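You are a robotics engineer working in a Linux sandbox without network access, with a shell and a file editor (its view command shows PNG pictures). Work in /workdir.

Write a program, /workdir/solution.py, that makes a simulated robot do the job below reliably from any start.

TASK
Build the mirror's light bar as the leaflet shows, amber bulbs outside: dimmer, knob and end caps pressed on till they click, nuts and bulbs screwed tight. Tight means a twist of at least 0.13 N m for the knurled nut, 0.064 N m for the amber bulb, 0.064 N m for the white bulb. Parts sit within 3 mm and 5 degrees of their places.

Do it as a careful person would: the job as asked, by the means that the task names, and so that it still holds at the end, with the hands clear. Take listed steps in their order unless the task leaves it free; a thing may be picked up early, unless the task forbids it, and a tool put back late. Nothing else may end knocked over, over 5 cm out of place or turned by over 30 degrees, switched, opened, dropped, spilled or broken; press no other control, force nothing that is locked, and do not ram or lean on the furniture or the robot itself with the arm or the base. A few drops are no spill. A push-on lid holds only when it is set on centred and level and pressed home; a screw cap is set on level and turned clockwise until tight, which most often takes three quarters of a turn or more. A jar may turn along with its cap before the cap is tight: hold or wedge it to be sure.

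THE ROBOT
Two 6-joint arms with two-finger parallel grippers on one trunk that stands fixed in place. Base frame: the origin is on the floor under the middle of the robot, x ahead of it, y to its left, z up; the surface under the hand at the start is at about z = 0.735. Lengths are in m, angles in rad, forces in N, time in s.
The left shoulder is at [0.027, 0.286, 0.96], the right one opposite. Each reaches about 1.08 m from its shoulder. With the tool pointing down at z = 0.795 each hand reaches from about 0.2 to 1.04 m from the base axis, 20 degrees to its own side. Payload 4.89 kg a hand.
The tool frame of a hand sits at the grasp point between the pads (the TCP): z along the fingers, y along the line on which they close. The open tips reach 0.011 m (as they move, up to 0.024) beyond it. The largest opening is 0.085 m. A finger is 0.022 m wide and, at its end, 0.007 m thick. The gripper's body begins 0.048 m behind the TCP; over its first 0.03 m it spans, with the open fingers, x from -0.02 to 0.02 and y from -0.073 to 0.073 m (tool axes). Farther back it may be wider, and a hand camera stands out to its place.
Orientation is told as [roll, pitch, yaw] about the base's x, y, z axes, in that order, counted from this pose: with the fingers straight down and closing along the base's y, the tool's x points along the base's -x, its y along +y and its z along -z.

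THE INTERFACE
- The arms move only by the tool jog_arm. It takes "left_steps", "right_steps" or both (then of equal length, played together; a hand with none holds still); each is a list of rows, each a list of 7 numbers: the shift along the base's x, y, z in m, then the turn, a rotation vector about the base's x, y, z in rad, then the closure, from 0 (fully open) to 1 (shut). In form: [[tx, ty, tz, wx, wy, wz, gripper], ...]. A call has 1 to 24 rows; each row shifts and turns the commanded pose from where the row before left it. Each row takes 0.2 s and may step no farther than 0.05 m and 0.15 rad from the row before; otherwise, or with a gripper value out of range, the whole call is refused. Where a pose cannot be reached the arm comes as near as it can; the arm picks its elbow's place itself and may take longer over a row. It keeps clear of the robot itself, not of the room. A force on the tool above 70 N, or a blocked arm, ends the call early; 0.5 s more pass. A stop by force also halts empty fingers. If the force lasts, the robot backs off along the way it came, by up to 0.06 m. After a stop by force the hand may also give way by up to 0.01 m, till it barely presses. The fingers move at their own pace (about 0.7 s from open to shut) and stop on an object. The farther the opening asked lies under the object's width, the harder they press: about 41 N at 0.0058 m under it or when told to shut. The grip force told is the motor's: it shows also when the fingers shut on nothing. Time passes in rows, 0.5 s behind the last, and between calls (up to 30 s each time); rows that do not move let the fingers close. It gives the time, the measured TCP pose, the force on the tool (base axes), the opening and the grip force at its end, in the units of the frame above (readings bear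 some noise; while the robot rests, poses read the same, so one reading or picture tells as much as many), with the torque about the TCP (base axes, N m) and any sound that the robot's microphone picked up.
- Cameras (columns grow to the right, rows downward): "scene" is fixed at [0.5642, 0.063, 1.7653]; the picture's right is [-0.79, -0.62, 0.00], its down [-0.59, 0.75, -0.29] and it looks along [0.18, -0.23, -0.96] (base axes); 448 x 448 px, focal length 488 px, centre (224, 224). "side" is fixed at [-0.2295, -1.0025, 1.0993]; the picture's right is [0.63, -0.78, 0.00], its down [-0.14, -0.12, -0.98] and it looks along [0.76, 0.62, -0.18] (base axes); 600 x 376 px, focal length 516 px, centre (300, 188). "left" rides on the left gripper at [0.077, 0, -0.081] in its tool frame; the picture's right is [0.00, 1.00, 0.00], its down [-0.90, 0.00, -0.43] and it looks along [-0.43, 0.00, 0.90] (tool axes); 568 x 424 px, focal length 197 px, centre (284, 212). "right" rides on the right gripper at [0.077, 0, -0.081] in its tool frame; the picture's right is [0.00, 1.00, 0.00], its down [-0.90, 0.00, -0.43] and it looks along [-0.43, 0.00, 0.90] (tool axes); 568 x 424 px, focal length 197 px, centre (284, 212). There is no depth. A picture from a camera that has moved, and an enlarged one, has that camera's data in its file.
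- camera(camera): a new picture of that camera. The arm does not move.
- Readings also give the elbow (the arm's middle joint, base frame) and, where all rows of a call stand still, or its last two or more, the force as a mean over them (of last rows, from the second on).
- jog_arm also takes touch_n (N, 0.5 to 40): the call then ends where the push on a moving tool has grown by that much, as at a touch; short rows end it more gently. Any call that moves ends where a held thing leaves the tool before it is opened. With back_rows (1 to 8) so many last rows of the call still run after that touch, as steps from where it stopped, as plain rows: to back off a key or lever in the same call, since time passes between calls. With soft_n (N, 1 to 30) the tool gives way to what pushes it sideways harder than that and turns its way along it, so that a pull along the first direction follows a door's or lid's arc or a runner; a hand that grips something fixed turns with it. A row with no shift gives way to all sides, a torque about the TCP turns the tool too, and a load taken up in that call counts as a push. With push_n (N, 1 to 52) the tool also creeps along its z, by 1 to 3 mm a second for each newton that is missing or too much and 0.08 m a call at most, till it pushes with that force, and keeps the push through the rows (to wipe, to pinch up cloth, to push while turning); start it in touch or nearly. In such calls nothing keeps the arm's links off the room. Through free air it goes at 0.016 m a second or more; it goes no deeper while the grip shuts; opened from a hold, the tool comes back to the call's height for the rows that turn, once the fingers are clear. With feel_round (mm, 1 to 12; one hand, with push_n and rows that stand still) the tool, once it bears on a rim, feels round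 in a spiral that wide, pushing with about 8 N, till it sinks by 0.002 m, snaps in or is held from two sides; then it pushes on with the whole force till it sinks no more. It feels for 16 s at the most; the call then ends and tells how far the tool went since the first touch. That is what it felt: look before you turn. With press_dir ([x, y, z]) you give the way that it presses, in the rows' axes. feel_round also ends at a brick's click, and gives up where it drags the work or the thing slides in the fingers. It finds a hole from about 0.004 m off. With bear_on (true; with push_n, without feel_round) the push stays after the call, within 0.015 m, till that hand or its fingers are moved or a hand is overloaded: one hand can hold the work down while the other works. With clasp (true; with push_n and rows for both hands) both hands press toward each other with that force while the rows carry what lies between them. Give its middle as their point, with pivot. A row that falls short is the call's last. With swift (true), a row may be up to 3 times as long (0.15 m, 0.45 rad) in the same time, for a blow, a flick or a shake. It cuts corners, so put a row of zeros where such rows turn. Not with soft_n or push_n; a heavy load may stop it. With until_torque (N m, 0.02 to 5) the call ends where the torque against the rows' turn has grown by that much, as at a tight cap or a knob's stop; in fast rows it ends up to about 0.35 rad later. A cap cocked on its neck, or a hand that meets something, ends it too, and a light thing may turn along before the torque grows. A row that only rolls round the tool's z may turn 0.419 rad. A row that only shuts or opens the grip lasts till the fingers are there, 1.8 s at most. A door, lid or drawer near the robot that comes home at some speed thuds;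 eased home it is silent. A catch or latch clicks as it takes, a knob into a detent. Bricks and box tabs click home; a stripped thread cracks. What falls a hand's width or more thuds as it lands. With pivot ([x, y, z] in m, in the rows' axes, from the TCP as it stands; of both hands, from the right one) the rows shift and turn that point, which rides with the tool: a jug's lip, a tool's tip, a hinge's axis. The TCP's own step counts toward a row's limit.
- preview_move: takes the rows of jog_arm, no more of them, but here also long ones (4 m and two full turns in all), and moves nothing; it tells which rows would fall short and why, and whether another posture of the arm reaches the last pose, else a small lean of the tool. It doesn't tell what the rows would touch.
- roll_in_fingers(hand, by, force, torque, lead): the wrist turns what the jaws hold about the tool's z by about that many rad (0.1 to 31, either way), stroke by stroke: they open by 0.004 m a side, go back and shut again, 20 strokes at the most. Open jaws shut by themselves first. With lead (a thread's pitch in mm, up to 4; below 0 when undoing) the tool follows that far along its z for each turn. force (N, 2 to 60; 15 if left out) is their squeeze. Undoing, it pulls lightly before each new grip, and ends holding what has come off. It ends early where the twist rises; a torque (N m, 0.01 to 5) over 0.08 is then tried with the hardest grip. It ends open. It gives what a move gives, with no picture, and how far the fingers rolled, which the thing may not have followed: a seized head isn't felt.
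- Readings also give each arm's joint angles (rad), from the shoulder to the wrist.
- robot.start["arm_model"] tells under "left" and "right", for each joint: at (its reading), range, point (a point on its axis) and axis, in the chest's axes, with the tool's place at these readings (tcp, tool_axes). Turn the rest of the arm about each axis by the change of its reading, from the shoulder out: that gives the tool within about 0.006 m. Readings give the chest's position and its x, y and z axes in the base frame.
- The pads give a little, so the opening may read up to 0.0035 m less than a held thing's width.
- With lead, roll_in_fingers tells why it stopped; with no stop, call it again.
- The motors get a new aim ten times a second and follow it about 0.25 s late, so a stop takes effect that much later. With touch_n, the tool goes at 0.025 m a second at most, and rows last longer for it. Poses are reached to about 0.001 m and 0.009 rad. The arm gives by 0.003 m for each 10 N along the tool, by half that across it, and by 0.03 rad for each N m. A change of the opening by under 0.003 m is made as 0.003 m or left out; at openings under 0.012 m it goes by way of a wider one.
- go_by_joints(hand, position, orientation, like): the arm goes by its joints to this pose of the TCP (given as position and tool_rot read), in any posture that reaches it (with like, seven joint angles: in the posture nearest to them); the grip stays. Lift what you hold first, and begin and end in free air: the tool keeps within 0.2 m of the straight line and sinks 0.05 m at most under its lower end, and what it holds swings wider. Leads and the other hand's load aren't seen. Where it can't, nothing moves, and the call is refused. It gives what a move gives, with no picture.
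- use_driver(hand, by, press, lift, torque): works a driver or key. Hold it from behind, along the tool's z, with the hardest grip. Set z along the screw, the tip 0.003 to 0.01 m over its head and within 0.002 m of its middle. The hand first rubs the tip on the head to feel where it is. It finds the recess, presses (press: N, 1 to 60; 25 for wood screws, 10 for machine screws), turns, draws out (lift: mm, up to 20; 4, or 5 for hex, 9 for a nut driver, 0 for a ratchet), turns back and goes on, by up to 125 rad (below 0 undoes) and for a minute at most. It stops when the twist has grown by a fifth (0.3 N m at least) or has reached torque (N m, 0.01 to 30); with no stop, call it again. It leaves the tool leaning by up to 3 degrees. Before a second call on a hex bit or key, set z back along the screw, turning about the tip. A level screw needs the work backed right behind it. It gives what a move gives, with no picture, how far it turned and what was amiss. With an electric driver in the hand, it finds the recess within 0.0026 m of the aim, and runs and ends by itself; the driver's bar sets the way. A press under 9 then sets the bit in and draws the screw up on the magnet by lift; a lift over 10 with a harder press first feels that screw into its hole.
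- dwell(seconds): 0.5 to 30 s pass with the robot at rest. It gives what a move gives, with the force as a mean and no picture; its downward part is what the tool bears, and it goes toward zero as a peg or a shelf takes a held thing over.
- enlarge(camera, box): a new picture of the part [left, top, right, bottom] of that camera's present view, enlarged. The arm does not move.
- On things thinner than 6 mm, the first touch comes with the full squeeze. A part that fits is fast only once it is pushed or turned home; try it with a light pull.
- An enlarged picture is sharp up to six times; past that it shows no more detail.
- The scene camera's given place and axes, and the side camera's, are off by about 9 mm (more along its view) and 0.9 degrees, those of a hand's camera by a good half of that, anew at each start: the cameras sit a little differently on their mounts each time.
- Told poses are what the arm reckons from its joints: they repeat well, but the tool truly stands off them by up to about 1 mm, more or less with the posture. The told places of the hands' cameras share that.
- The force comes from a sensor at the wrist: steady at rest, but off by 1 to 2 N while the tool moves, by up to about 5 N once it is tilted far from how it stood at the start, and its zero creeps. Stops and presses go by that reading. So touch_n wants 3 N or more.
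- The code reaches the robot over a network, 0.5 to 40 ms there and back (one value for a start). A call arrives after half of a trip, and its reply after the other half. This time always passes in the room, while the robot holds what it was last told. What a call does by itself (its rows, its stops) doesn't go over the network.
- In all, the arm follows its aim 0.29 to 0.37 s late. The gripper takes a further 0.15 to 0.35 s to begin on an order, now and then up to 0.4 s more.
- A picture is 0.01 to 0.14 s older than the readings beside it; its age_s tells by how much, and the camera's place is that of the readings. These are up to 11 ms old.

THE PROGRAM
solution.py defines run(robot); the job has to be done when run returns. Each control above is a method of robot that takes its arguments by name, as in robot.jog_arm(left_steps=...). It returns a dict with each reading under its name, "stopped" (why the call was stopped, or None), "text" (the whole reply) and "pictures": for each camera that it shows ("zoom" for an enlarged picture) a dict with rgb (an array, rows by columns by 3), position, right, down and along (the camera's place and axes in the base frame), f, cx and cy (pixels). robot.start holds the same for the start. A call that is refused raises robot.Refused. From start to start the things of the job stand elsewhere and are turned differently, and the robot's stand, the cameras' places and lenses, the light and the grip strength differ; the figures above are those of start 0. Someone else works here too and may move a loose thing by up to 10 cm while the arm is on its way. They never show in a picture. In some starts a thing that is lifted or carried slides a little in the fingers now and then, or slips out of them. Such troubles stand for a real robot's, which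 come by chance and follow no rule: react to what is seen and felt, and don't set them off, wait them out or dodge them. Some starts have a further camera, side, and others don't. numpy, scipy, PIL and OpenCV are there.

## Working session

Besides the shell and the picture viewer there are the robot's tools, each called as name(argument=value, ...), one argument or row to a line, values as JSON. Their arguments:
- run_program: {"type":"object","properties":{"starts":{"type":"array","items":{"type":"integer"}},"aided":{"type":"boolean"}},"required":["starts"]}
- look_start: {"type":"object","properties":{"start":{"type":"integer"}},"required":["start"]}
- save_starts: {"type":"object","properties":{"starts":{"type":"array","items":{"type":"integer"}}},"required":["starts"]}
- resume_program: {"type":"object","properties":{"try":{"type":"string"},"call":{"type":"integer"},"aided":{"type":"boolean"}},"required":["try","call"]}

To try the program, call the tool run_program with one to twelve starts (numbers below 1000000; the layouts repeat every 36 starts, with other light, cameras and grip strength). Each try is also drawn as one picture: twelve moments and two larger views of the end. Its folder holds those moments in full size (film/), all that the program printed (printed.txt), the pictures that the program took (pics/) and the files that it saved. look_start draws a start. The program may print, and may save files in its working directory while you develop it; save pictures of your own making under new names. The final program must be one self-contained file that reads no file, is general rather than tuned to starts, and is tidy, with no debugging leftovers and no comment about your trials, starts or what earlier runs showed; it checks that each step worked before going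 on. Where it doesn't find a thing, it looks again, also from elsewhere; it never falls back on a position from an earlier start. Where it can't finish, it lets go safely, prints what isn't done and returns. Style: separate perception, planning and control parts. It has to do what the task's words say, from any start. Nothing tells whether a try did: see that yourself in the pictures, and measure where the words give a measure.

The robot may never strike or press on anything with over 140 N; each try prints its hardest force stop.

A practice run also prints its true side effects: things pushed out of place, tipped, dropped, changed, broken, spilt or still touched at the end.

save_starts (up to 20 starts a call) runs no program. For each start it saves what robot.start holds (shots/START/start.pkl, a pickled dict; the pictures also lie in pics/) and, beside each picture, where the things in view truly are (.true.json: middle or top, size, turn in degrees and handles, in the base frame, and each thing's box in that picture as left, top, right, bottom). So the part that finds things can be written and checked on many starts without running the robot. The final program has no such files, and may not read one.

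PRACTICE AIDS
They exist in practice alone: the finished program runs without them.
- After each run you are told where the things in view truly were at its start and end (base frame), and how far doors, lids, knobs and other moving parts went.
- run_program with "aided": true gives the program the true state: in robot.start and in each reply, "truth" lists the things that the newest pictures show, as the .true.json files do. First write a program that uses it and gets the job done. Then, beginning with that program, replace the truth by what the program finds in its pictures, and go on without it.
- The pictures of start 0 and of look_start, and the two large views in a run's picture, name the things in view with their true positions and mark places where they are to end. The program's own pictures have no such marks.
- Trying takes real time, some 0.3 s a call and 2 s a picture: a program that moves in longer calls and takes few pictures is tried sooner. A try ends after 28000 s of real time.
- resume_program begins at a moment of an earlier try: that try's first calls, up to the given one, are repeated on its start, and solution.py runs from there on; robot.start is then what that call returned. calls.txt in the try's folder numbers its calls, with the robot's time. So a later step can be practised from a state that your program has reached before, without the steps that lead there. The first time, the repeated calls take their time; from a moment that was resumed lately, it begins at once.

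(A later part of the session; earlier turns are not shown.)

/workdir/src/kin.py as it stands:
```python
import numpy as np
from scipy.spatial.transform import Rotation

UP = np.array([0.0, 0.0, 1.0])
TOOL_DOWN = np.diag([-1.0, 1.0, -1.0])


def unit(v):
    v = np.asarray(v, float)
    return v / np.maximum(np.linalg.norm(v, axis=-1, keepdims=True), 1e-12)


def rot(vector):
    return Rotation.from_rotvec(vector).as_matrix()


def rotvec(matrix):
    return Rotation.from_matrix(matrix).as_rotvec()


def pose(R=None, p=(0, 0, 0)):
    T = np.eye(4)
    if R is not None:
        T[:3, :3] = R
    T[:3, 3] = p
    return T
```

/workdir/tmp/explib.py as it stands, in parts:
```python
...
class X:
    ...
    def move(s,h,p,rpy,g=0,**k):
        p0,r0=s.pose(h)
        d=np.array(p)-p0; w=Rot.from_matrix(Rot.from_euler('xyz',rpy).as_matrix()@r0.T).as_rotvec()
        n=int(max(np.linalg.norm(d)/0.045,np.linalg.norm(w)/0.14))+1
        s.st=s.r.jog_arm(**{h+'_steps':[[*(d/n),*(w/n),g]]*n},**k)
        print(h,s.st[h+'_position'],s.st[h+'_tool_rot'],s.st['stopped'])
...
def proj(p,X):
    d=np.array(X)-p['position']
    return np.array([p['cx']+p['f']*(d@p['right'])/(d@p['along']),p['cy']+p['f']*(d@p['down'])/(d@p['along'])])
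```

View /workdir/tmp/g1.png

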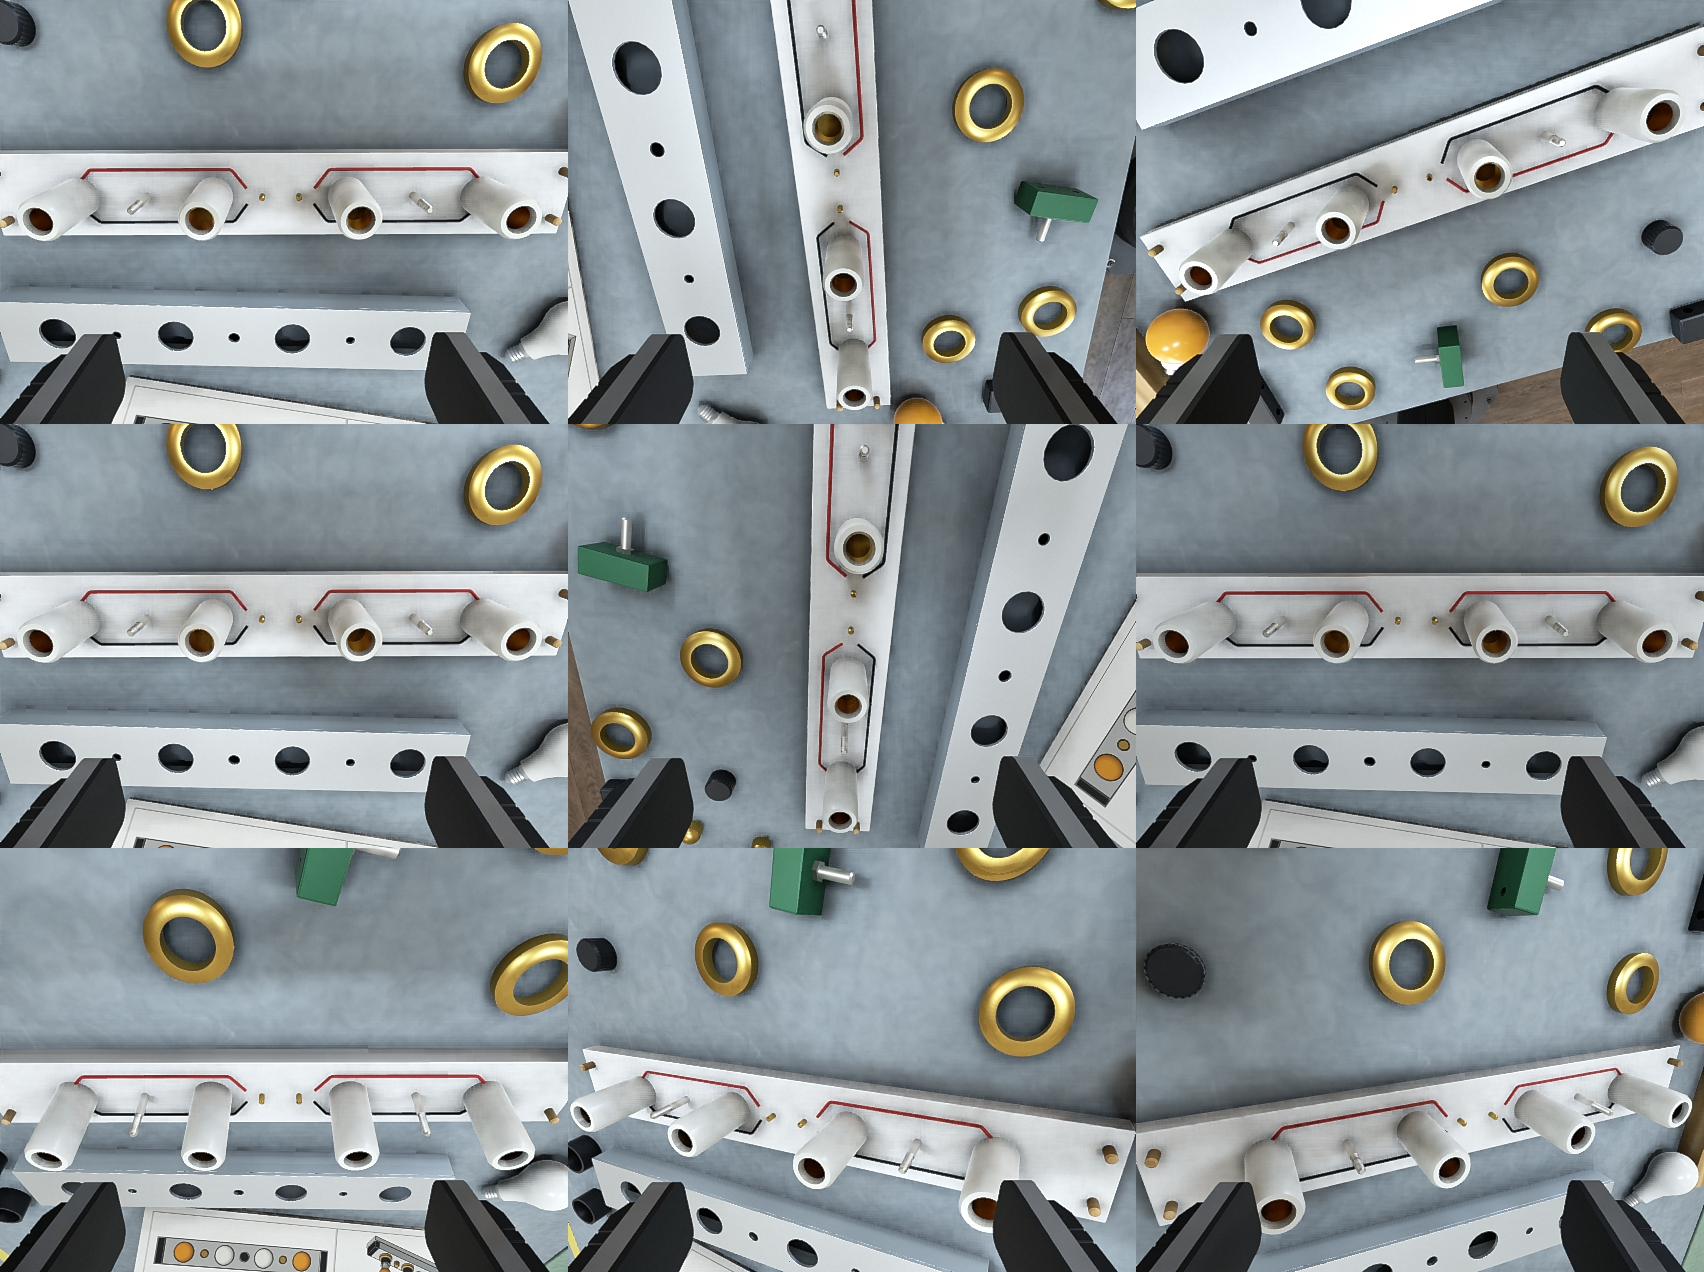

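```bash
cd /workdir; rm src/kin.py; cat > src/00_base.py <<'E'
"""Build the mirror's light bar with two arms.

The file has four parts: the kit's geometry, perception, planning and control; the job's steps come last.
Lengths are in metres, angles in radians, poses are 4 x 4 matrices in the robot's base frame.
"""
import itertools
from dataclasses import dataclass, field

import cv2
import numpy as np
from scipy.spatial import ConvexHull
from scipy.spatial.transform import Rotation

MM = 0.001
DEG = np.pi / 180
TABLE = 0.735
EX, EY, UP = np.eye(3)
HANDS = ("right", "left")


class Setback(Exception):
    """A step did not work, but may be tried again."""


def unit(v):
    v = np.asarray(v, float)
    return v / np.maximum(np.linalg.norm(v, axis=-1, keepdims=True), 1e-12)


def turn(vector):
    return Rotation.from_rotvec(vector).as_matrix()


def turn_vector(matrix):
    return Rotation.from_matrix(matrix[:3, :3]).as_rotvec()


def pose(position=(0, 0, 0), axes=None):
    T = np.eye(4)
    T[:3, 3] = position
    if axes is not None:
        T[:3, :3] = axes
    return T


def nudge(x):
    """The pose of a shift x[:3] and a turn x[3:6]."""
    return pose(x[:3], turn(x[3:6]))


def inverse(T):
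    return pose(-T[:3, :3].T @ T[:3, 3], T[:3, :3].T)


def apply(T, points):
    return np.asarray(points) @ T[:3, :3].T + T[:3, 3]


def shifted(T, shift):
    return pose(T[:3, 3] + shift, T[:3, :3])


def heading(vector):
    return np.arctan2(vector[1], vector[0])


def angle_between(a, b):
    return np.arccos(np.clip(unit(a) @ unit(b), -1, 1))


def gap(A, B):
    """Distance between the origins of two poses."""
    return np.linalg.norm(A[:3, 3] - B[:3, 3])
E
cat > tmp/vis0.py <<'E'
exec(open('/workdir/src/00_base.py').read())
import json,pickle
from PIL import Image
np.set_printoptions(precision=4,suppress=True,linewidth=170)
TOOL_DOWN=np.diag([-1.,1,-1])
def circle(r,z,x=0,y=0,n=48):
    a=np.linspace(0,2*np.pi,n,endpoint=False)
    return np.c_[x+r*np.cos(a),y+r*np.sin(a),np.full(n,z)]
class V:
    def __init__(s,p,st=None,h=None):
        s.rgb=p['rgb']; s.f=p['f']; s.c=np.array([p['cx'],p['cy']])-0.5
        s.told=pose(p['position'],Rotation.from_matrix(np.array([p['right'],p['down'],p['along']]).T).as_matrix())
        if st is not None: s.tool=pose(st[h+'_position'],Rotation.from_euler('xyz',st[h+'_tool_rot']).as_matrix()@TOOL_DOWN)
        s.ink=-np.log(cv2.GaussianBlur(s.rgb.astype(np.float32),(0,0),0.8).min(2)+25)
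    def px(s,Pc): return s.c+s.f*Pc[...,:2]/Pc[...,2:]
def load(f):
    p=json.load(open(f[:-4]+'.json')); p['rgb']=np.array(Image.open(f).convert('RGB')); return V(p)
E
cat > tmp/ba.py <<'E'
exec(open('/workdir/tmp/vis0.py').read())
from scipy.optimize import least_squares
D=[d for d in pickle.load(open('runs/007_start0/D.pkl','rb')) if d[0]=='calz']
Vs=[V(d[3],d[2],'right') for d in D]
# landmarks: centroids of cover holes and the two brass pins
L={'p-':[0.805,-0.2725,0.753],'p+':[0.805,-0.2475,0.753]}
u=np.array([np.cos(np.radians(-92)),np.sin(np.radians(-92)),0])
for k in range(-3,4): L['h%d'%k]=np.array([0.92,-0.298,0.761])+u*0.045*k
for k,P in enumerate([[0.637,-0.137],[0.721,-0.115],[0.618,-0.379],[0.7,-0.306]]): L['r%d'%k]=[*P,0.743]
obs=[]
for i,v in enumerate(Vs):
    g=cv2.GaussianBlur(v.rgb.astype(np.float32),(0,0),0.7)
    for n,P in L.items():
        Pc=apply(inverse(v.told),np.array(P)); q=v.px(Pc); s=v.f/Pc[2]
        if n[0]=='h': m=g.min(2)<105; r=0.014 if int(n[1:])%2 else 0.004
        elif n[0]=='p': m=(g[...,0]-g[...,2])>35; r=0.0025
        else: m=(g[...,0]-g[...,2])>25; r=0.023
        N,lab,stt,cen=cv2.connectedComponentsWithStats(m.astype(np.uint8))
        d=np.linalg.norm(cen-q,axis=1); A=np.pi*(r*s)**2
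        ok=(d<0.014*s)&(stt[:,4]>0.25*A)&(stt[:,4]<2*A)&(stt[:,0]>0)&(stt[:,1]>0)&(stt[:,0]+stt[:,2]<568)&(stt[:,1]+stt[:,3]<424)
        if ok.sum()==1:
            k=np.argmax(ok)
            if n[0]=='r': continue
            if n[0]=='h' and r>0.01: 
                # perspective centre via rectified centroid
                ys,xs=np.nonzero(lab==k); ray=np.c_[(np.c_[xs,ys]-v.c)/v.f,np.ones(len(xs))]@v.told[:3,:3].T
                W=ray/-ray[:,2:]; w=np.abs(1/ray[:,2])**3; c=(W*w[:,None]).sum(0)/w.sum(); obs.append((i,n,v.px(c@v.told[:3,:3])))
            else: obs.append((i,n,cen[k]))
names=sorted(set(o[1] for o in obs)); print(len(obs),names)
NOM=pose([0.077,0,-0.0817],np.array([[0,1,0],[-0.9026,0,-0.4305],[-0.4305,0,0.9026]]).T)
for mode in ['cam','tool']:
    def res(x):
        P=dict(zip(names,x[6:].reshape(-1,3)))
        return np.concatenate([Vs[i].px(apply(inverse((Vs[i].told if mode=='cam' else Vs[i].tool@NOM)@nudge(x[:6])),P[n]))-q for i,n,q in obs])
    r=least_squares(res,np.r_[np.zeros(6),np.ravel([L[n] for n in names])],loss='soft_l1',f_scale=0.5,x_scale=0.001)
    print(mode,r.x[:6],np.median(np.abs(r.fun)),r.fun.std()); 
    for n,P in zip(names,r.x[6:].reshape(-1,3)): print(n,P)
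    e=r.fun.reshape(-1,2)
    for i in range(10): 
        m=np.array([o[0]==i for o in obs]); print(i,m.sum(),np.median(e[m],0),e[m].std(0))
E
python3 tmp/ba.py
```

```text
60 ['h-1', 'h-2', 'h-3', 'h0', 'h1', 'h2', 'h3', 'p+', 'p-']
cam [0.0026 0.0041 0.0066 0.0062 0.002  0.0076] 0.11666351829964583 0.21337528306950782
h-1 [ 0.9238 -0.2502  0.7609]
h-2 [ 0.9254 -0.2027  0.7614]
h-3 [ 0.9271 -0.155   0.7611]
h0 [ 0.9221 -0.2977  0.7613]
h1 [ 0.9206 -0.3455  0.7607]
h2 [ 0.9187 -0.3929  0.7612]
h3 [ 0.9172 -0.4406  0.7602]
p+ [ 0.8069 -0.2459  0.7547]
p- [ 0.8068 -0.2721  0.7546]
0 7 [ 0.2011 -0.0663] [0.0976 0.2146]
1 7 [0.1249 0.0913] [0.045  0.2319]
2 3 [-0.1935 -0.0631] [0.1157 0.1846]
3 8 [-0.297   0.3283] [0.1083 0.1551]
4 8 [0.0516 0.0137] [0.1858 0.1239]
5 7 [ 0.0815 -0.0771] [0.1145 0.2123]
6 8 [-0.0435 -0.0522] [0.1151 0.231 ]
7 5 [0.046  0.0389] [0.0807 0.1786]
8 5 [-0.0987  0.052 ] [0.0711 0.1068]
9 2 [ 0.0575 -0.1906] [0.0257 0.2621]
tool [0.0024 0.0037 0.0076 0.006  0.0028 0.0063] 0.09384094647302277 0.19529921137972106
h-1 [ 0.922  -0.2507  0.7598]
h-2 [ 0.9236 -0.2031  0.76  ]
h-3 [ 0.9254 -0.1555  0.7595]
h0 [ 0.9202 -0.2981  0.7603]
h1 [ 0.9187 -0.3457  0.7598]
h2 [ 0.9169 -0.3932  0.7602]
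h3 [ 0.9154 -0.4408  0.7595]
p+ [ 0.8053 -0.2464  0.7537]
p- [ 0.8052 -0.2726  0.7536]
0 7 [ 0.0532 -0.0251] [0.0894 0.2047]
1 7 [0.0559 0.1099] [0.0966 0.2227]
2 3 [-0.05    0.0161] [0.1212 0.1914]
3 8 [-0.1104 -0.0697] [0.066  0.1229]
4 8 [ 0.0247 -0.0212] [0.1949 0.0653]
5 7 [-0.0324  0.1555] [0.1039 0.1604]
6 8 [0.0751 0.1429] [0.1183 0.2441]
7 5 [ 0.0246 -0.2934] [0.0792 0.2259]
8 5 [-0.2402  0.0818] [0.1547 0.0904]
9 2 [0.1781 0.09  ] [0.0405 0.2675]
```

```bash
cd /workdir; cat > src/10_shapes.py <<'E'


# ======================================================================================================================
# GEOMETRY: the parts of the kit and the gripper, as convex pieces
# ======================================================================================================================

def circle(radius, z, x=0.0, y=0.0, count=40):
    a = np.linspace(0, 2 * np.pi, count, endpoint=False)
    return np.c_[x + radius * np.cos(a), y + radius * np.sin(a), np.full(count, z)] * MM


def lathe(profile, x=0.0, y=0.0, count=40):
    """Points of a turned piece, from (radius, height) pairs in mm."""
    return np.vstack([circle(r, z, x, y, count) for r, z in profile])


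def block(xs, ys, zs, bevel=0.0):
    """Corners of a box with bevelled edges, from its spans in mm."""
    spans = np.array([xs, ys, zs], float)
    middle, half = spans.mean(1), np.abs(spans[:, 1] - spans[:, 0]) / 2
    signs = np.array(list(itertools.product((-1, 1), repeat=3)))
    return np.vstack([middle + signs * (half - bevel * (1 - axis)) for axis in np.eye(3)]) * MM


def rod(a, b, radius):
    """Points of a round rod between two points in mm."""
    a, b = np.array(a) * MM, np.array(b) * MM
    side = unit(np.cross(b - a, UP))
    ring = circle(radius, 0, count=12) @ np.array([side, np.cross(unit(b - a), side), unit(b - a)])
    return np.vstack([a + ring, b + ring])


def resample(points, pixels, step):
    """Evenly spaced points, and their outward normals in the picture, along a closed convex outline."""
    edges = np.roll(pixels, -1, 0) - pixels
    lengths = np.linalg.norm(edges, axis=1)
    run = np.r_[0, np.cumsum(lengths)]
    at = np.linspace(0, run[-1], int(np.clip(run[-1] / step, 8, 400)), endpoint=False)
    k = np.clip(np.searchsorted(run, at, side="right") - 1, 0, len(points) - 1)
    share = ((at - run[k]) / np.maximum(lengths[k], 1e-9))[:, None]
    normals = unit(edges[k][:, ::-1] * (1, -1))
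    normals *= np.sign(np.sum(normals * (pixels[k] - pixels.mean(0)), 1, keepdims=True))
    return points[k] + share * (np.roll(points, -1, 0)[k] - points[k]), normals


class Solid:
    """A convex piece. Its tone tells whether it looks inkier (1) or paler (-1) than what is behind it; 0: neither."""

    def __init__(self, points, tone=1):
        hull = ConvexHull(points)
        self.points = points[hull.vertices]
        self.planes = np.unique(hull.equations.round(6), axis=0)
        self.tone = tone

    def outline(self, project, step):
        pixels = project(self.points)
        order = cv2.convexHull(pixels.astype(np.float32), returnPoints=False)[:, 0]
        return resample(self.points[order], pixels[order], step)

    def entry(self, eye, points, margin):
        """Where the rays from the eye (0) through the points (1) enter the piece; infinite where they miss it."""
        outside = self.planes[:, :3] @ eye + self.planes[:, 3] - margin
        rate = (points - eye) @ self.planes[:, :3].T
        at = -outside / np.where(np.abs(rate) < 1e-12, 1e-12, rate)
        enter = np.where(rate < 0, at, 0).max(1)
        leave = np.where(rate >= 0, at, np.inf).min(1)
        return np.where(enter < leave, enter, np.inf)


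class Bore:
    """What one sees through a row of round openings in a piece, the outermost first."""

    def __init__(self, piece, rims, tone=1):
        self.piece, self.rims, self.tone = piece, rims, tone

    def outline(self, project, step):
        rings = [project(rim) for rim in self.rims]
        points, normals = [], []
        for i, rim in enumerate(self.rims):
            p, n = resample(rim, rings[i], step)
            pixels, keep = project(p), np.ones(len(p), bool)
            for other in rings[:i] + rings[i + 1:]:
                edges, to = np.roll(other, -1, 0) - other, pixels[:, None] - other
                side = edges[:, 0] * to[..., 1] - edges[:, 1] * to[..., 0]
                keep &= (side > 0).all(1) | (side < 0).all(1)
            points.append(p[keep])
            normals.append(n[keep])
        return np.vstack(points), np.vstack(normals)

    def faces(self, eye):
        rim = self.rims[0]
        return unit(np.cross(rim[1] - rim[0], rim[2] - rim[1])) @ unit(eye - rim.mean(0)) > 0.2


@dataclass
class Shape:
    solids: list
    bores: list = field(default_factory=list)

    @property
    def points(self):
        return np.vstack([solid.points for solid in self.solids])
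E
cat > src/20_view.py <<'E'


# ======================================================================================================================
# PERCEPTION
# ======================================================================================================================

CAMERA_ON_TOOL = pose((0.077, 0, -0.0817), Rotation.from_matrix(
    np.array([[0, 1, 0], [-0.9026, 0, -0.4305], [-0.4305, 0, 0.9026]]).T).as_matrix())


class View:
    """A picture of a hand's camera, with the hand's pose. `mounts` holds each camera's pose on its tool."""

    def __init__(self, picture, hand, tool, opening, mounts):
        self.rgb = np.ascontiguousarray(picture["rgb"])
        self.f = float(picture["f"])
        self.centre = np.array([picture["cx"], picture["cy"]], float) - 0.5
        self.hand, self.tool, self.opening, self.mounts = hand, tool, opening, mounts
        self.size = np.array(self.rgb.shape[1::-1])
        self.smooth = cv2.GaussianBlur(self.rgb.astype(np.float32), (0, 0), 0.8)
        self.ink = -np.log(self.smooth.min(2) + 40)
        self.clear = np.ones(self.rgb.shape[:2], np.uint8)

    @property
    def camera(self):
        return self.tool @ self.mounts[self.hand]

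    def pixels(self, in_camera):
        return self.centre + self.f * in_camera[..., :2] / np.maximum(in_camera[..., 2:], 0.005)

    def project(self, points):
        return self.pixels(apply(inverse(self.camera), points))

    def on_plane(self, pixels, z):
        rays = np.concatenate([(pixels - self.centre) / self.f, np.ones_like(pixels[..., :1])], -1)
        rays = rays @ self.camera[:3, :3].T
        return self.camera[:3, 3] + rays * (z - self.camera[2, 3]) / np.minimum(rays[..., 2:], -1e-3)

    def scale(self, point):
        """Pixels for each metre at a point."""
        return self.f / max(apply(inverse(self.camera), point)[2], 0.02)

    def sample(self, image, pixels, nearest=False):
        return cv2.remap(image, pixels[..., 0].astype(np.float32), pixels[..., 1].astype(np.float32),
                         cv2.INTER_NEAREST if nearest else cv2.INTER_LINEAR, borderMode=cv2.BORDER_CONSTANT)

    def paint(self, image, points, value):
        """Fill the outline of a convex set of points."""
        hull = cv2.convexHull(np.clip(self.project(points), -2e4, 2e4).astype(np.float32))
        cv2.fillConvexPoly(image, np.round(hull * 16).astype(np.int32), value, shift=4)


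@dataclass
class Edges:
    """Points of a shape's outline, with where the picture shows them."""
    points: np.ndarray
    normals: np.ndarray
    found: np.ndarray
    tried: int


def visible_outline(view, shape, to_camera, blockers):
    """Points, normals and tones of the outlines of a shape that nothing hides."""
    def project(points):
        return view.pixels(apply(to_camera, points))

    eye = inverse(to_camera)[:3, 3]
    rows = [np.zeros((0, 6))]
    for piece in shape.solids + shape.bores:
        is_bore = isinstance(piece, Bore)
        if not piece.tone or (is_bore and not piece.faces(eye)):
            continue
        if not is_bore and apply(to_camera, piece.points)[:, 2].min() < 0.01:
            continue
        points, normals = piece.outline(project, 3.0)
        keep = np.all((project(points) > 2) & (project(points) < view.size - 3), 1)
        for other in shape.solids + blockers:
            if not keep.any():
                break
            if other is not piece and not (is_bore and other is piece.piece):
                limit = np.inf if other.tone == piece.tone and not is_bore else 0.997
                keep[keep] = ~(other.entry(eye, points[keep], 0.0002) < limit)
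        rows.append(np.c_[points, normals, np.full(len(points), piece.tone)][keep])
    rows = np.vstack(rows)
    return rows[:, :3], rows[:, 3:5], rows[:, 5]


def find_edges(view, shape, to_camera, reach, blockers=(), in_hand=False):
    """Search the picture across a shape's outline, up to `reach` to either side."""
    points, normals, tones = visible_outline(view, shape, to_camera, list(blockers))
    if not len(points):
        return Edges(points, normals, np.zeros((0, 2)), 0)
    in_camera = apply(to_camera, points)
    pixels = view.pixels(in_camera)
    widths = np.maximum(reach * view.f / in_camera[:, 2], 2.5)[:, None]
    offsets = np.arange(-np.ceil(widths.max()) - 2, np.ceil(widths.max()) + 2.1, 0.5)
    line = pixels[:, None] + offsets[:, None] * normals[:, None]
    along = normals[:, None, ::-1] * (1, -1)
    ink = sum(view.sample(view.ink, line + k * along) for k in (-1, 0, 1)) / 3
    free = view.sample(np.ones_like(view.clear) if in_hand else view.clear, line, nearest=True) > 0
    free &= np.all((line > 1) & (line < view.size - 2), 2)
    drop = (ink[:, :-4] - ink[:, 4:]) * tones[:, None] * (free[:, :-4] & free[:, 4:])
    offsets = offsets[2:-2]
    peaks = (drop >= np.roll(drop, 1, 1)) & (drop >= np.roll(drop, -1, 1)) & (np.abs(offsets) <= widths)
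    merit = np.sqrt(np.maximum(drop, 0)) * peaks * (1 - 0.5 * (offsets / widths) ** 2)
    best = np.clip(merit.argmax(1), 1, len(offsets) - 2)
    rows = np.arange(len(points))
    before, top, after = drop[rows, best - 1], drop[rows, best], drop[rows, best + 1]
    offset = offsets[best] + 0.25 * (before - after) / np.minimum(before - 2 * top + after, -1e-6)
    seen = free[:, free.shape[1] // 2]
    good = seen & (top > 0.045) & (merit[rows, best] > 0)
    return Edges(points[good], normals[good], (pixels + offset[:, None] * normals)[good], int(seen.sum()))


@dataclass
class Sighting:
    """A shape in a view; `to_camera` gives its pose in the camera's frame for the numbers being fitted."""
    view: View
    shape: Shape
    to_camera: callable
    blockers: tuple = ()
    in_hand: bool = False


@dataclass
class Fit:
    x: np.ndarray
    support: float
    count: int
    spread: np.ndarray


def fit_edges(sightings, sigmas, reaches):
    """Find the numbers, near zero within their sigmas, that lay the shapes' outlines on the pictures' edges."""
    sigmas = np.asarray(sigmas, float)
    x, normal = np.zeros(len(sigmas)), np.eye(len(sigmas))
    for reach in reaches:
        edges = [find_edges(s.view, s.shape, s.to_camera(x * sigmas), reach, s.blockers, s.in_hand) for s in sightings]
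        tried = sum(e.tried for e in edges)
        if sum(len(e.points) for e in edges) < 8:
            return Fit(x * sigmas, 0.0, 0, sigmas)
        scales = np.concatenate([s.view.f / apply(s.to_camera(x * sigmas), e.points)[:, 2]
                                 for s, e in zip(sightings, edges)])

        def misses(x):
            return np.concatenate([
                np.sum((s.view.pixels(apply(s.to_camera(x * sigmas), e.points)) - e.found) * e.normals, 1)
                for s, e in zip(sightings, edges)])

        noise = np.hypot(0.7, 0.0002 * scales)
        miss = misses(x)
        jacobian = np.array([(misses(x + 1e-3 * axis) - miss) * 1e3 for axis in np.eye(len(x))]).T
        step = np.zeros(len(x))
        for width in np.geomspace(0.7, 0.2, 6):
            weight = 1 / (1 + ((miss + jacobian @ step) / np.maximum(width * reach * scales, 0.6)) ** 2) ** 2
            weight /= 4 * noise ** 2
            normal = jacobian.T @ (weight[:, None] * jacobian) + np.eye(len(x))
            step = -np.linalg.solve(normal, jacobian.T @ (weight * miss) + x)
        x = x + step
    close = np.abs(misses(x)) < np.hypot(1.0, 0.0004 * scales)
    return Fit(x * sigmas, close.sum() / max(tried, 1), int(close.sum()),
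               np.sqrt(np.diag(np.linalg.inv(normal))) * sigmas)
E
cat > tmp/dev.py <<'E'
import glob,json,pickle,sys,os
from PIL import Image
for _f in sorted(glob.glob('/workdir/src/[0-8]*.py')): exec(compile(open(_f).read(),_f,'exec'))
np.set_printoptions(precision=4,suppress=True,linewidth=170)
TOOL_DOWN=np.diag([-1.,1,-1])
def toolof(st,h): return pose(st[h+'_position'],Rotation.from_euler('xyz',st[h+'_tool_rot']).as_matrix()@TOOL_DOWN)
def loadpic(f):
    p=json.load(open(f[:-4]+'.json')); p['rgb']=np.array(Image.open(f).convert('RGB')); return p
def camtool(p): return pose(p['position'],Rotation.from_matrix(np.array([p['right'],p['down'],p['along']]).T).as_matrix())@inverse(CAMERA_ON_TOOL)
def draw(view,items,scale=1,img=None,col=(255,0,255)):
    im=cv2.resize(view.rgb,None,fx=scale,fy=scale,interpolation=cv2.INTER_CUBIC) if img is None else img
    for shape,T in items:
        tc=inverse(view.camera)@T
        P,n,t=visible_outline(view,shape,tc,[])
        for q in view.pixels(apply(tc,P)):
            q=np.round((q+0.5)*scale-0.5).astype(int)
            if 0<=q[0]<im.shape[1] and 0<=q[1]<im.shape[0]: im[q[1],q[0]]=col
    return im
def grid(ims,nc,out='/workdir/tmp/g1.png',sc=1):
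    H=max(i.shape[0] for i in ims);W=max(i.shape[1] for i in ims); nr=(len(ims)+nc-1)//nc
    o=np.zeros((nr*H,nc*W,3),np.uint8)
    for k,i in enumerate(ims):
        if i.ndim==2: i=np.dstack([i]*3)
        o[k//nc*H:k//nc*H+i.shape[0],k%nc*W:k%nc*W+i.shape[1]]=i
    if sc!=1: o=cv2.resize(o,None,fx=sc,fy=sc,interpolation=cv2.INTER_AREA)
    Image.fromarray(o).save(out)
E
cat tmp/explib.py > solution.py; cat >> solution.py <<'E'
def run(robot):
    x=X(robot); D=[]
    def rec(tag,P=None,size=0.1,c='right'):
        st={k:v for k,v in x.st.items() if k not in('pictures','text')}
        if P is None: p=robot.camera(camera=c)['pictures'][c]; x.last=p
        else:
            p=x.last; u=proj(p,P); d=(np.array(P)-p['position'])@p['along']; h=size/d*p['f']/2
            p=robot.enlarge(camera=c,box=[int(b) for b in [max(0,u[0]-h*1.34),max(0,u[1]-h),min(568,u[0]+h*1.34),min(424,u[1]+h)]])['pictures']['zoom']
        D.append((tag,c,st,p))
    def go(p,rpy,h='right'):
        x.move(h,p,rpy); x.st=robot.jog_arm(**{h+'_steps':[[0]*7]*2}); rec('wide',c=h)
    x.move('left',[0.5,0.45,1.1],[0,0,0])
    # low side views
    go([0.60,-0.28,0.86],[0,-0.75,0])
    rec('railmid',[0.805,-0.26,0.77],0.11); rec('railend',[0.805,-0.42,0.77],0.11); rec('stud',[0.805,-0.355,0.77],0.09)
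    rec('ros',[0.7,-0.306,0.74],0.05); rec('dim',[0.653,-0.228,0.75],0.06); rec('knob',[0.698,-0.427,0.743],0.045)
    go([0.58,-0.5,0.86],[0,-0.75,0])
    rec('nut',[0.732,-0.502,0.743],0.04); rec('sleeve',[0.765,-0.55,0.746],0.05); rec('railend',[0.805,-0.45,0.76],0.08); rec('cover',[0.91,-0.47,0.75],0.1)
    go([0.85,-0.42,0.87],[0,0,0])
    rec('railend',[0.805,-0.455,0.76],0.075); rec('socket',[0.805,-0.4025,0.805],0.04); rec('cover',[0.915,-0.43,0.76],0.09)
    go([0.85,-0.62,0.88],[0.0,0,0]); go([0.85,-0.62,0.88],[0.7,0,1.57])
    rec('cover',[0.915,-0.485,0.75],0.07);rec('railend',[0.805,-0.455,0.76],0.09)
    go([0.85,-0.62,0.95],[0.0,0,0]); go([0.79,-0.04,0.9],[0,0,0])
    rec('bulb',[0.73,-0.0,0.755],0.1); rec('bulb',[0.9,0.01,0.755],0.1); rec('rack',[0.75,0.05,0.755],0.3)
    go([0.55,-0.02,0.86],[0,-0.7,0])
    rec('bulb',[0.73,-0.0,0.755],0.1); rec('bulb',[0.62,0.08,0.755],0.1); rec('cap',[0.656,-0.049,0.743],0.06);rec('rack',[0.68,0.05,0.755],0.15)
    go([0.66,-0.2,0.88],[0,0,0]); go([0.66,-0.12,0.85],[0.7,0,1.57]); rec('cap',[0.656,-0.049,0.743],0.06); rec('bulb',[0.73,-0.0,0.755],0.1); rec('rack',[0.72,0.05,0.755],0.2)
    go([0.6,-0.1,1.0],[0,0,0]); go([0.6,0.15,1.05],[-1.4,0,0],'left'); rec('hand',[0.6,-0.1,1.06],0.22,'left')
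    x.move('right',[0.6,-0.1,1.0],[0,0,-1.57]); x.st=robot.jog_arm(right_steps=[[0]*7]*2); rec('hand',[0.6,-0.1,1.04],0.16,'left')
    pickle.dump(D,open('D.pkl','wb'))
E
```

```text
(no output)
```

run_program(
  starts=[0],
)

```text
start 0: the program ran to its end; ended at 51 s after 66 calls; force stops 0; side effects: none; picture: runs/008_start0/film.png
truly, at the start (base frame, m): lamp rail middle [0.805, -0.26, 0.77], turned -90.0 degrees; steel cover middle [0.92, -0.298, 0.748], turned -92.0 degrees; brass rosette middle [0.637, -0.137, 0.74], turned 7.0 degrees; lamp sleeve middle [0.703, -0.561, 0.746], turned 63.0 degrees; brass rosette middle [0.721, -0.115, 0.74], turned 136.0 degrees; lamp sleeve middle [0.765, -0.55, 0.746], turned -93.0 degrees; brass rosette middle [0.618, -0.379, 0.74], turned -166.0 degrees; lamp sleeve middle [0.898, -0.526, 0.746], turned -148.0 degrees; brass rosette middle [0.7, -0.306, 0.74], turned 88.0 degrees; lamp sleeve middle [0.971, -0.539, 0.746], turned 34.0 degrees; dimmer module middle [0.653, -0.228, 0.75], turned 168.0 degrees; knurled nut middle [0.732, -0.502, 0.743], turned 33.0 degrees; end cap middle [0.656, -0.049, 0.743], turned 87.0 degrees; knurled nut middle [0.666, -0.484, 0.743], turned 22.0 degrees; end cap middle [0.61, -0.458, 0.743], turned -178.0 degrees; dimmer knob middle [0.698, -0.427, 0.743], turned 48.0 degrees
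truly, at the end (base frame, m): lamp rail middle [0.805, -0.26, 0.77], turned -90.0 degrees; steel cover middle [0.92, -0.298, 0.748], turned -92.0 degrees; brass rosette middle [0.637, -0.137, 0.74], turned 7.0 degrees; lamp sleeve middle [0.703, -0.561, 0.746], turned 63.0 degrees; brass rosette middle [0.721, -0.115, 0.74], turned 136.0 degrees; lamp sleeve middle [0.765, -0.55, 0.746], turned -93.0 degrees; brass rosette middle [0.618, -0.379, 0.74], turned -166.0 degrees; lamp sleeve middle [0.898, -0.526, 0.746], turned -148.0 degrees; brass rosette middle [0.7, -0.306, 0.74], turned 88.0 degrees; lamp sleeve middle [0.971, -0.539, 0.746], turned 34.0 degrees; dimmer module middle [0.653, -0.228, 0.75], turned 168.0 degrees; knurled nut middle [0.732, -0.502, 0.743], turned 33.0 degrees; end cap middle [0.656, -0.049, 0.743], turned 87.0 degrees; knurled nut middle [0.666, -0.484, 0.743], turned 22.0 degrees; end cap middle [0.61, -0.458, 0.743], turned -178.0 degrees; dimmer knob middle [0.698, -0.427, 0.743], turned 48.0 degrees
left [0.4991, 0.4494, 1.0999] [-0.003, -0.002, 0.0] None
right [0.6001, -0.2803, 0.8603] [0.0, -0.747, -0.004] None
right [0.5799, -0.5006, 0.8599] [0.003, -0.749, -0.004] None
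right [0.8502, -0.4194, 0.87] [0.002, 0.002, 0.002] None
right [0.85, -0.6205, 0.8801] [-0.002, -0.005, 0.002] None
right [0.8481, -0.6192, 0.8799] [0.339, 0.147, 0.785] None
right [0.8497, -0.6192, 0.9497] [0.007, 0.004, 0.002] None
right [0.79, -0.0389, 0.8993] [-0.002, -0.002, 0.002] None
right [0.5499, -0.0203, 0.8609] [0.0, -0.705, -0.008] None
right [0.6601, -0.1997, 0.88] [0.0, 0.002, 0.004] None
right [0.6596, -0.1199, 0.8497] [0.698, 0.002, 1.567] None
right [0.5999, -0.0996, 1.0001] [0.005, -0.003, -0.002] None
left [0.5998, 0.1495, 1.0496] [-1.398, 0.002, 0.0] None
right [0.6001, -0.0998, 1.0] [0.005, 0.002, -1.571] None
```

```bash
cd /workdir; cat > src/11_kit.py <<'E'


SOCKETS = (-142.5, -47.5, 47.5, 142.5)
STUDS = (-95.0, 95.0)
BASE_TOP, COVER_HEIGHT, SOCKET_TOP, CAP_AT = 14.0, 26.0, 70.0, 198.0
COVER_TOP = BASE_TOP + COVER_HEIGHT


def rail_shape():
    solids, bores = [Solid(block((-207, 207), (-30, 30), (0, BASE_TOP), 0.5), -1)], []
    for x in SOCKETS:
        solids.append(Solid(lathe([(13, BASE_TOP), (13, 66), (11.5, SOCKET_TOP)], x), -1))
        bores.append(Bore(solids[-1], [circle(8.5, SOCKET_TOP, x), circle(7.5, 65, x)]))
    solids += [Solid(lathe([(2, BASE_TOP), (2, 50)], x, count=8), 0) for x in STUDS]
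    solids += [Solid(lathe([(2, BASE_TOP), (2, 20), (1, 21.5)], x, count=12)) for x in (-13, 13)]
    solids += [Solid(lathe([(3, BASE_TOP), (3, 26), (2, 28)], x, y, 12)) for x in (-CAP_AT, CAP_AT) for y in (-18, 18)]
    solids += [Solid(rod((side * 40, y, BASE_TOP + 1), (side * 140, y, BASE_TOP + 1), 1))
               for side in (-1, 1) for y in (-20, 20)]
    return Shape(solids, bores)


def cover_shape():
    body = Solid(block((-188, 188), (-29, 29), (0, COVER_HEIGHT), 0.3), -1)
    holes = [(x, 14) for x in SOCKETS] + [(x, 3) for x in STUDS] + [(0, 4)]
    return Shape([body], [Bore(body, [circle(r, COVER_HEIGHT, x), circle(r, COVER_HEIGHT - 2, x)]) for x, r in holes])


def ring_shape(profile, bore):
    body = Solid(lathe(profile))
    return Shape([body], [Bore(body, [circle(r, z) for r, z in bore], -1)])


def bulb_shape(tone):
    globe = [(22.5 * np.cos(a), 22.5 * np.sin(a)) for a in np.linspace(-35, 89, 12) * DEG]
    return Shape([Solid(lathe(globe, count=28), tone),
                  Solid(lathe([(18.4, -13), (12, -25)], count=24), -1),
                  Solid(lathe([(12, -25), (9, -38)], count=24), -1),
                  Solid(lathe([(7, -38), (7, -54), (3, -58)], count=16), 0)])


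SHAPES = {
    "rail": rail_shape(),
    "cover": cover_shape(),
    "dimmer": Shape([Solid(block((-22, 22), (-15, 15), (0, 16), 0.8)), Solid(lathe([(3, 16), (3, 39), (2, 40)], count=12), -1)]),
    "nut": Shape([Solid(lathe([(9.5, 0), (9.5, 12), (8, 14.5), (5, 16.3), (0.5, 17)]))]),
    "knob": Shape([Solid(lathe([(12, 0), (12, 14.5), (10.5, 16)]))]),
    "cap": Shape([Solid(block((-29, 29), (-8.5, 8.5), (0, 28), 2))]),
    "rosette": ring_shape([(23, 0), (23, 5), (20, 8.5), (14, 10)], [(14, 10), (14, 0)]),
    "sleeve": ring_shape([(17.5, 0), (17.5, 22)], [(15, 22), (14, 0)]),
    "amber bulb": bulb_shape(1),
    "white bulb": bulb_shape(-1),
}
E
cat > tmp/geo.py <<'E'
exec(open('/workdir/tmp/dev.py').read())
M={'right':CAMERA_ON_TOOL@nudge([0.0024,0.0037,0.0076,0.006,0.0028,0.0063]),'left':CAMERA_ON_TOOL}
D=pickle.load(open('runs/008_start0/D.pkl','rb'))
Vs=[(t,View(p,h,toolof(st,h),0.085,M)) for t,h,st,p in D]
Z=[(t,v) for t,v in Vs if t!='wide']
def flat(x,y,a=0): return pose((x,y,TABLE),turn(UP*a*DEG))
rail=flat(0.8052,-0.2596,-90.1); cover=flat(0.9202,-0.2981,-92)
items=[(SHAPES['rail'],rail),(SHAPES['cover'],cover),(SHAPES['rosette'],flat(.7,-.306)),(SHAPES['knob'],flat(.698,-.427)),(SHAPES['nut'],flat(.732,-.502)),(SHAPES['sleeve'],flat(.765,-.55))]
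if __name__=='__main__':
    ims=[]
    for i,(t,v) in enumerate(Z):
        im=draw(v,items); im=np.ascontiguousarray(im[::-1,::-1]); cv2.putText(im,f'{i} {t}',(5,20),0,0.7,(255,0,0),2); ims.append(im)
    grid(ims[:9],3); grid(ims[9:18],3,'tmp/g2.png'); grid(ims[18:],3,'tmp/g3.png')
E
python3 tmp/geo.py
```

```text
(no output)
```

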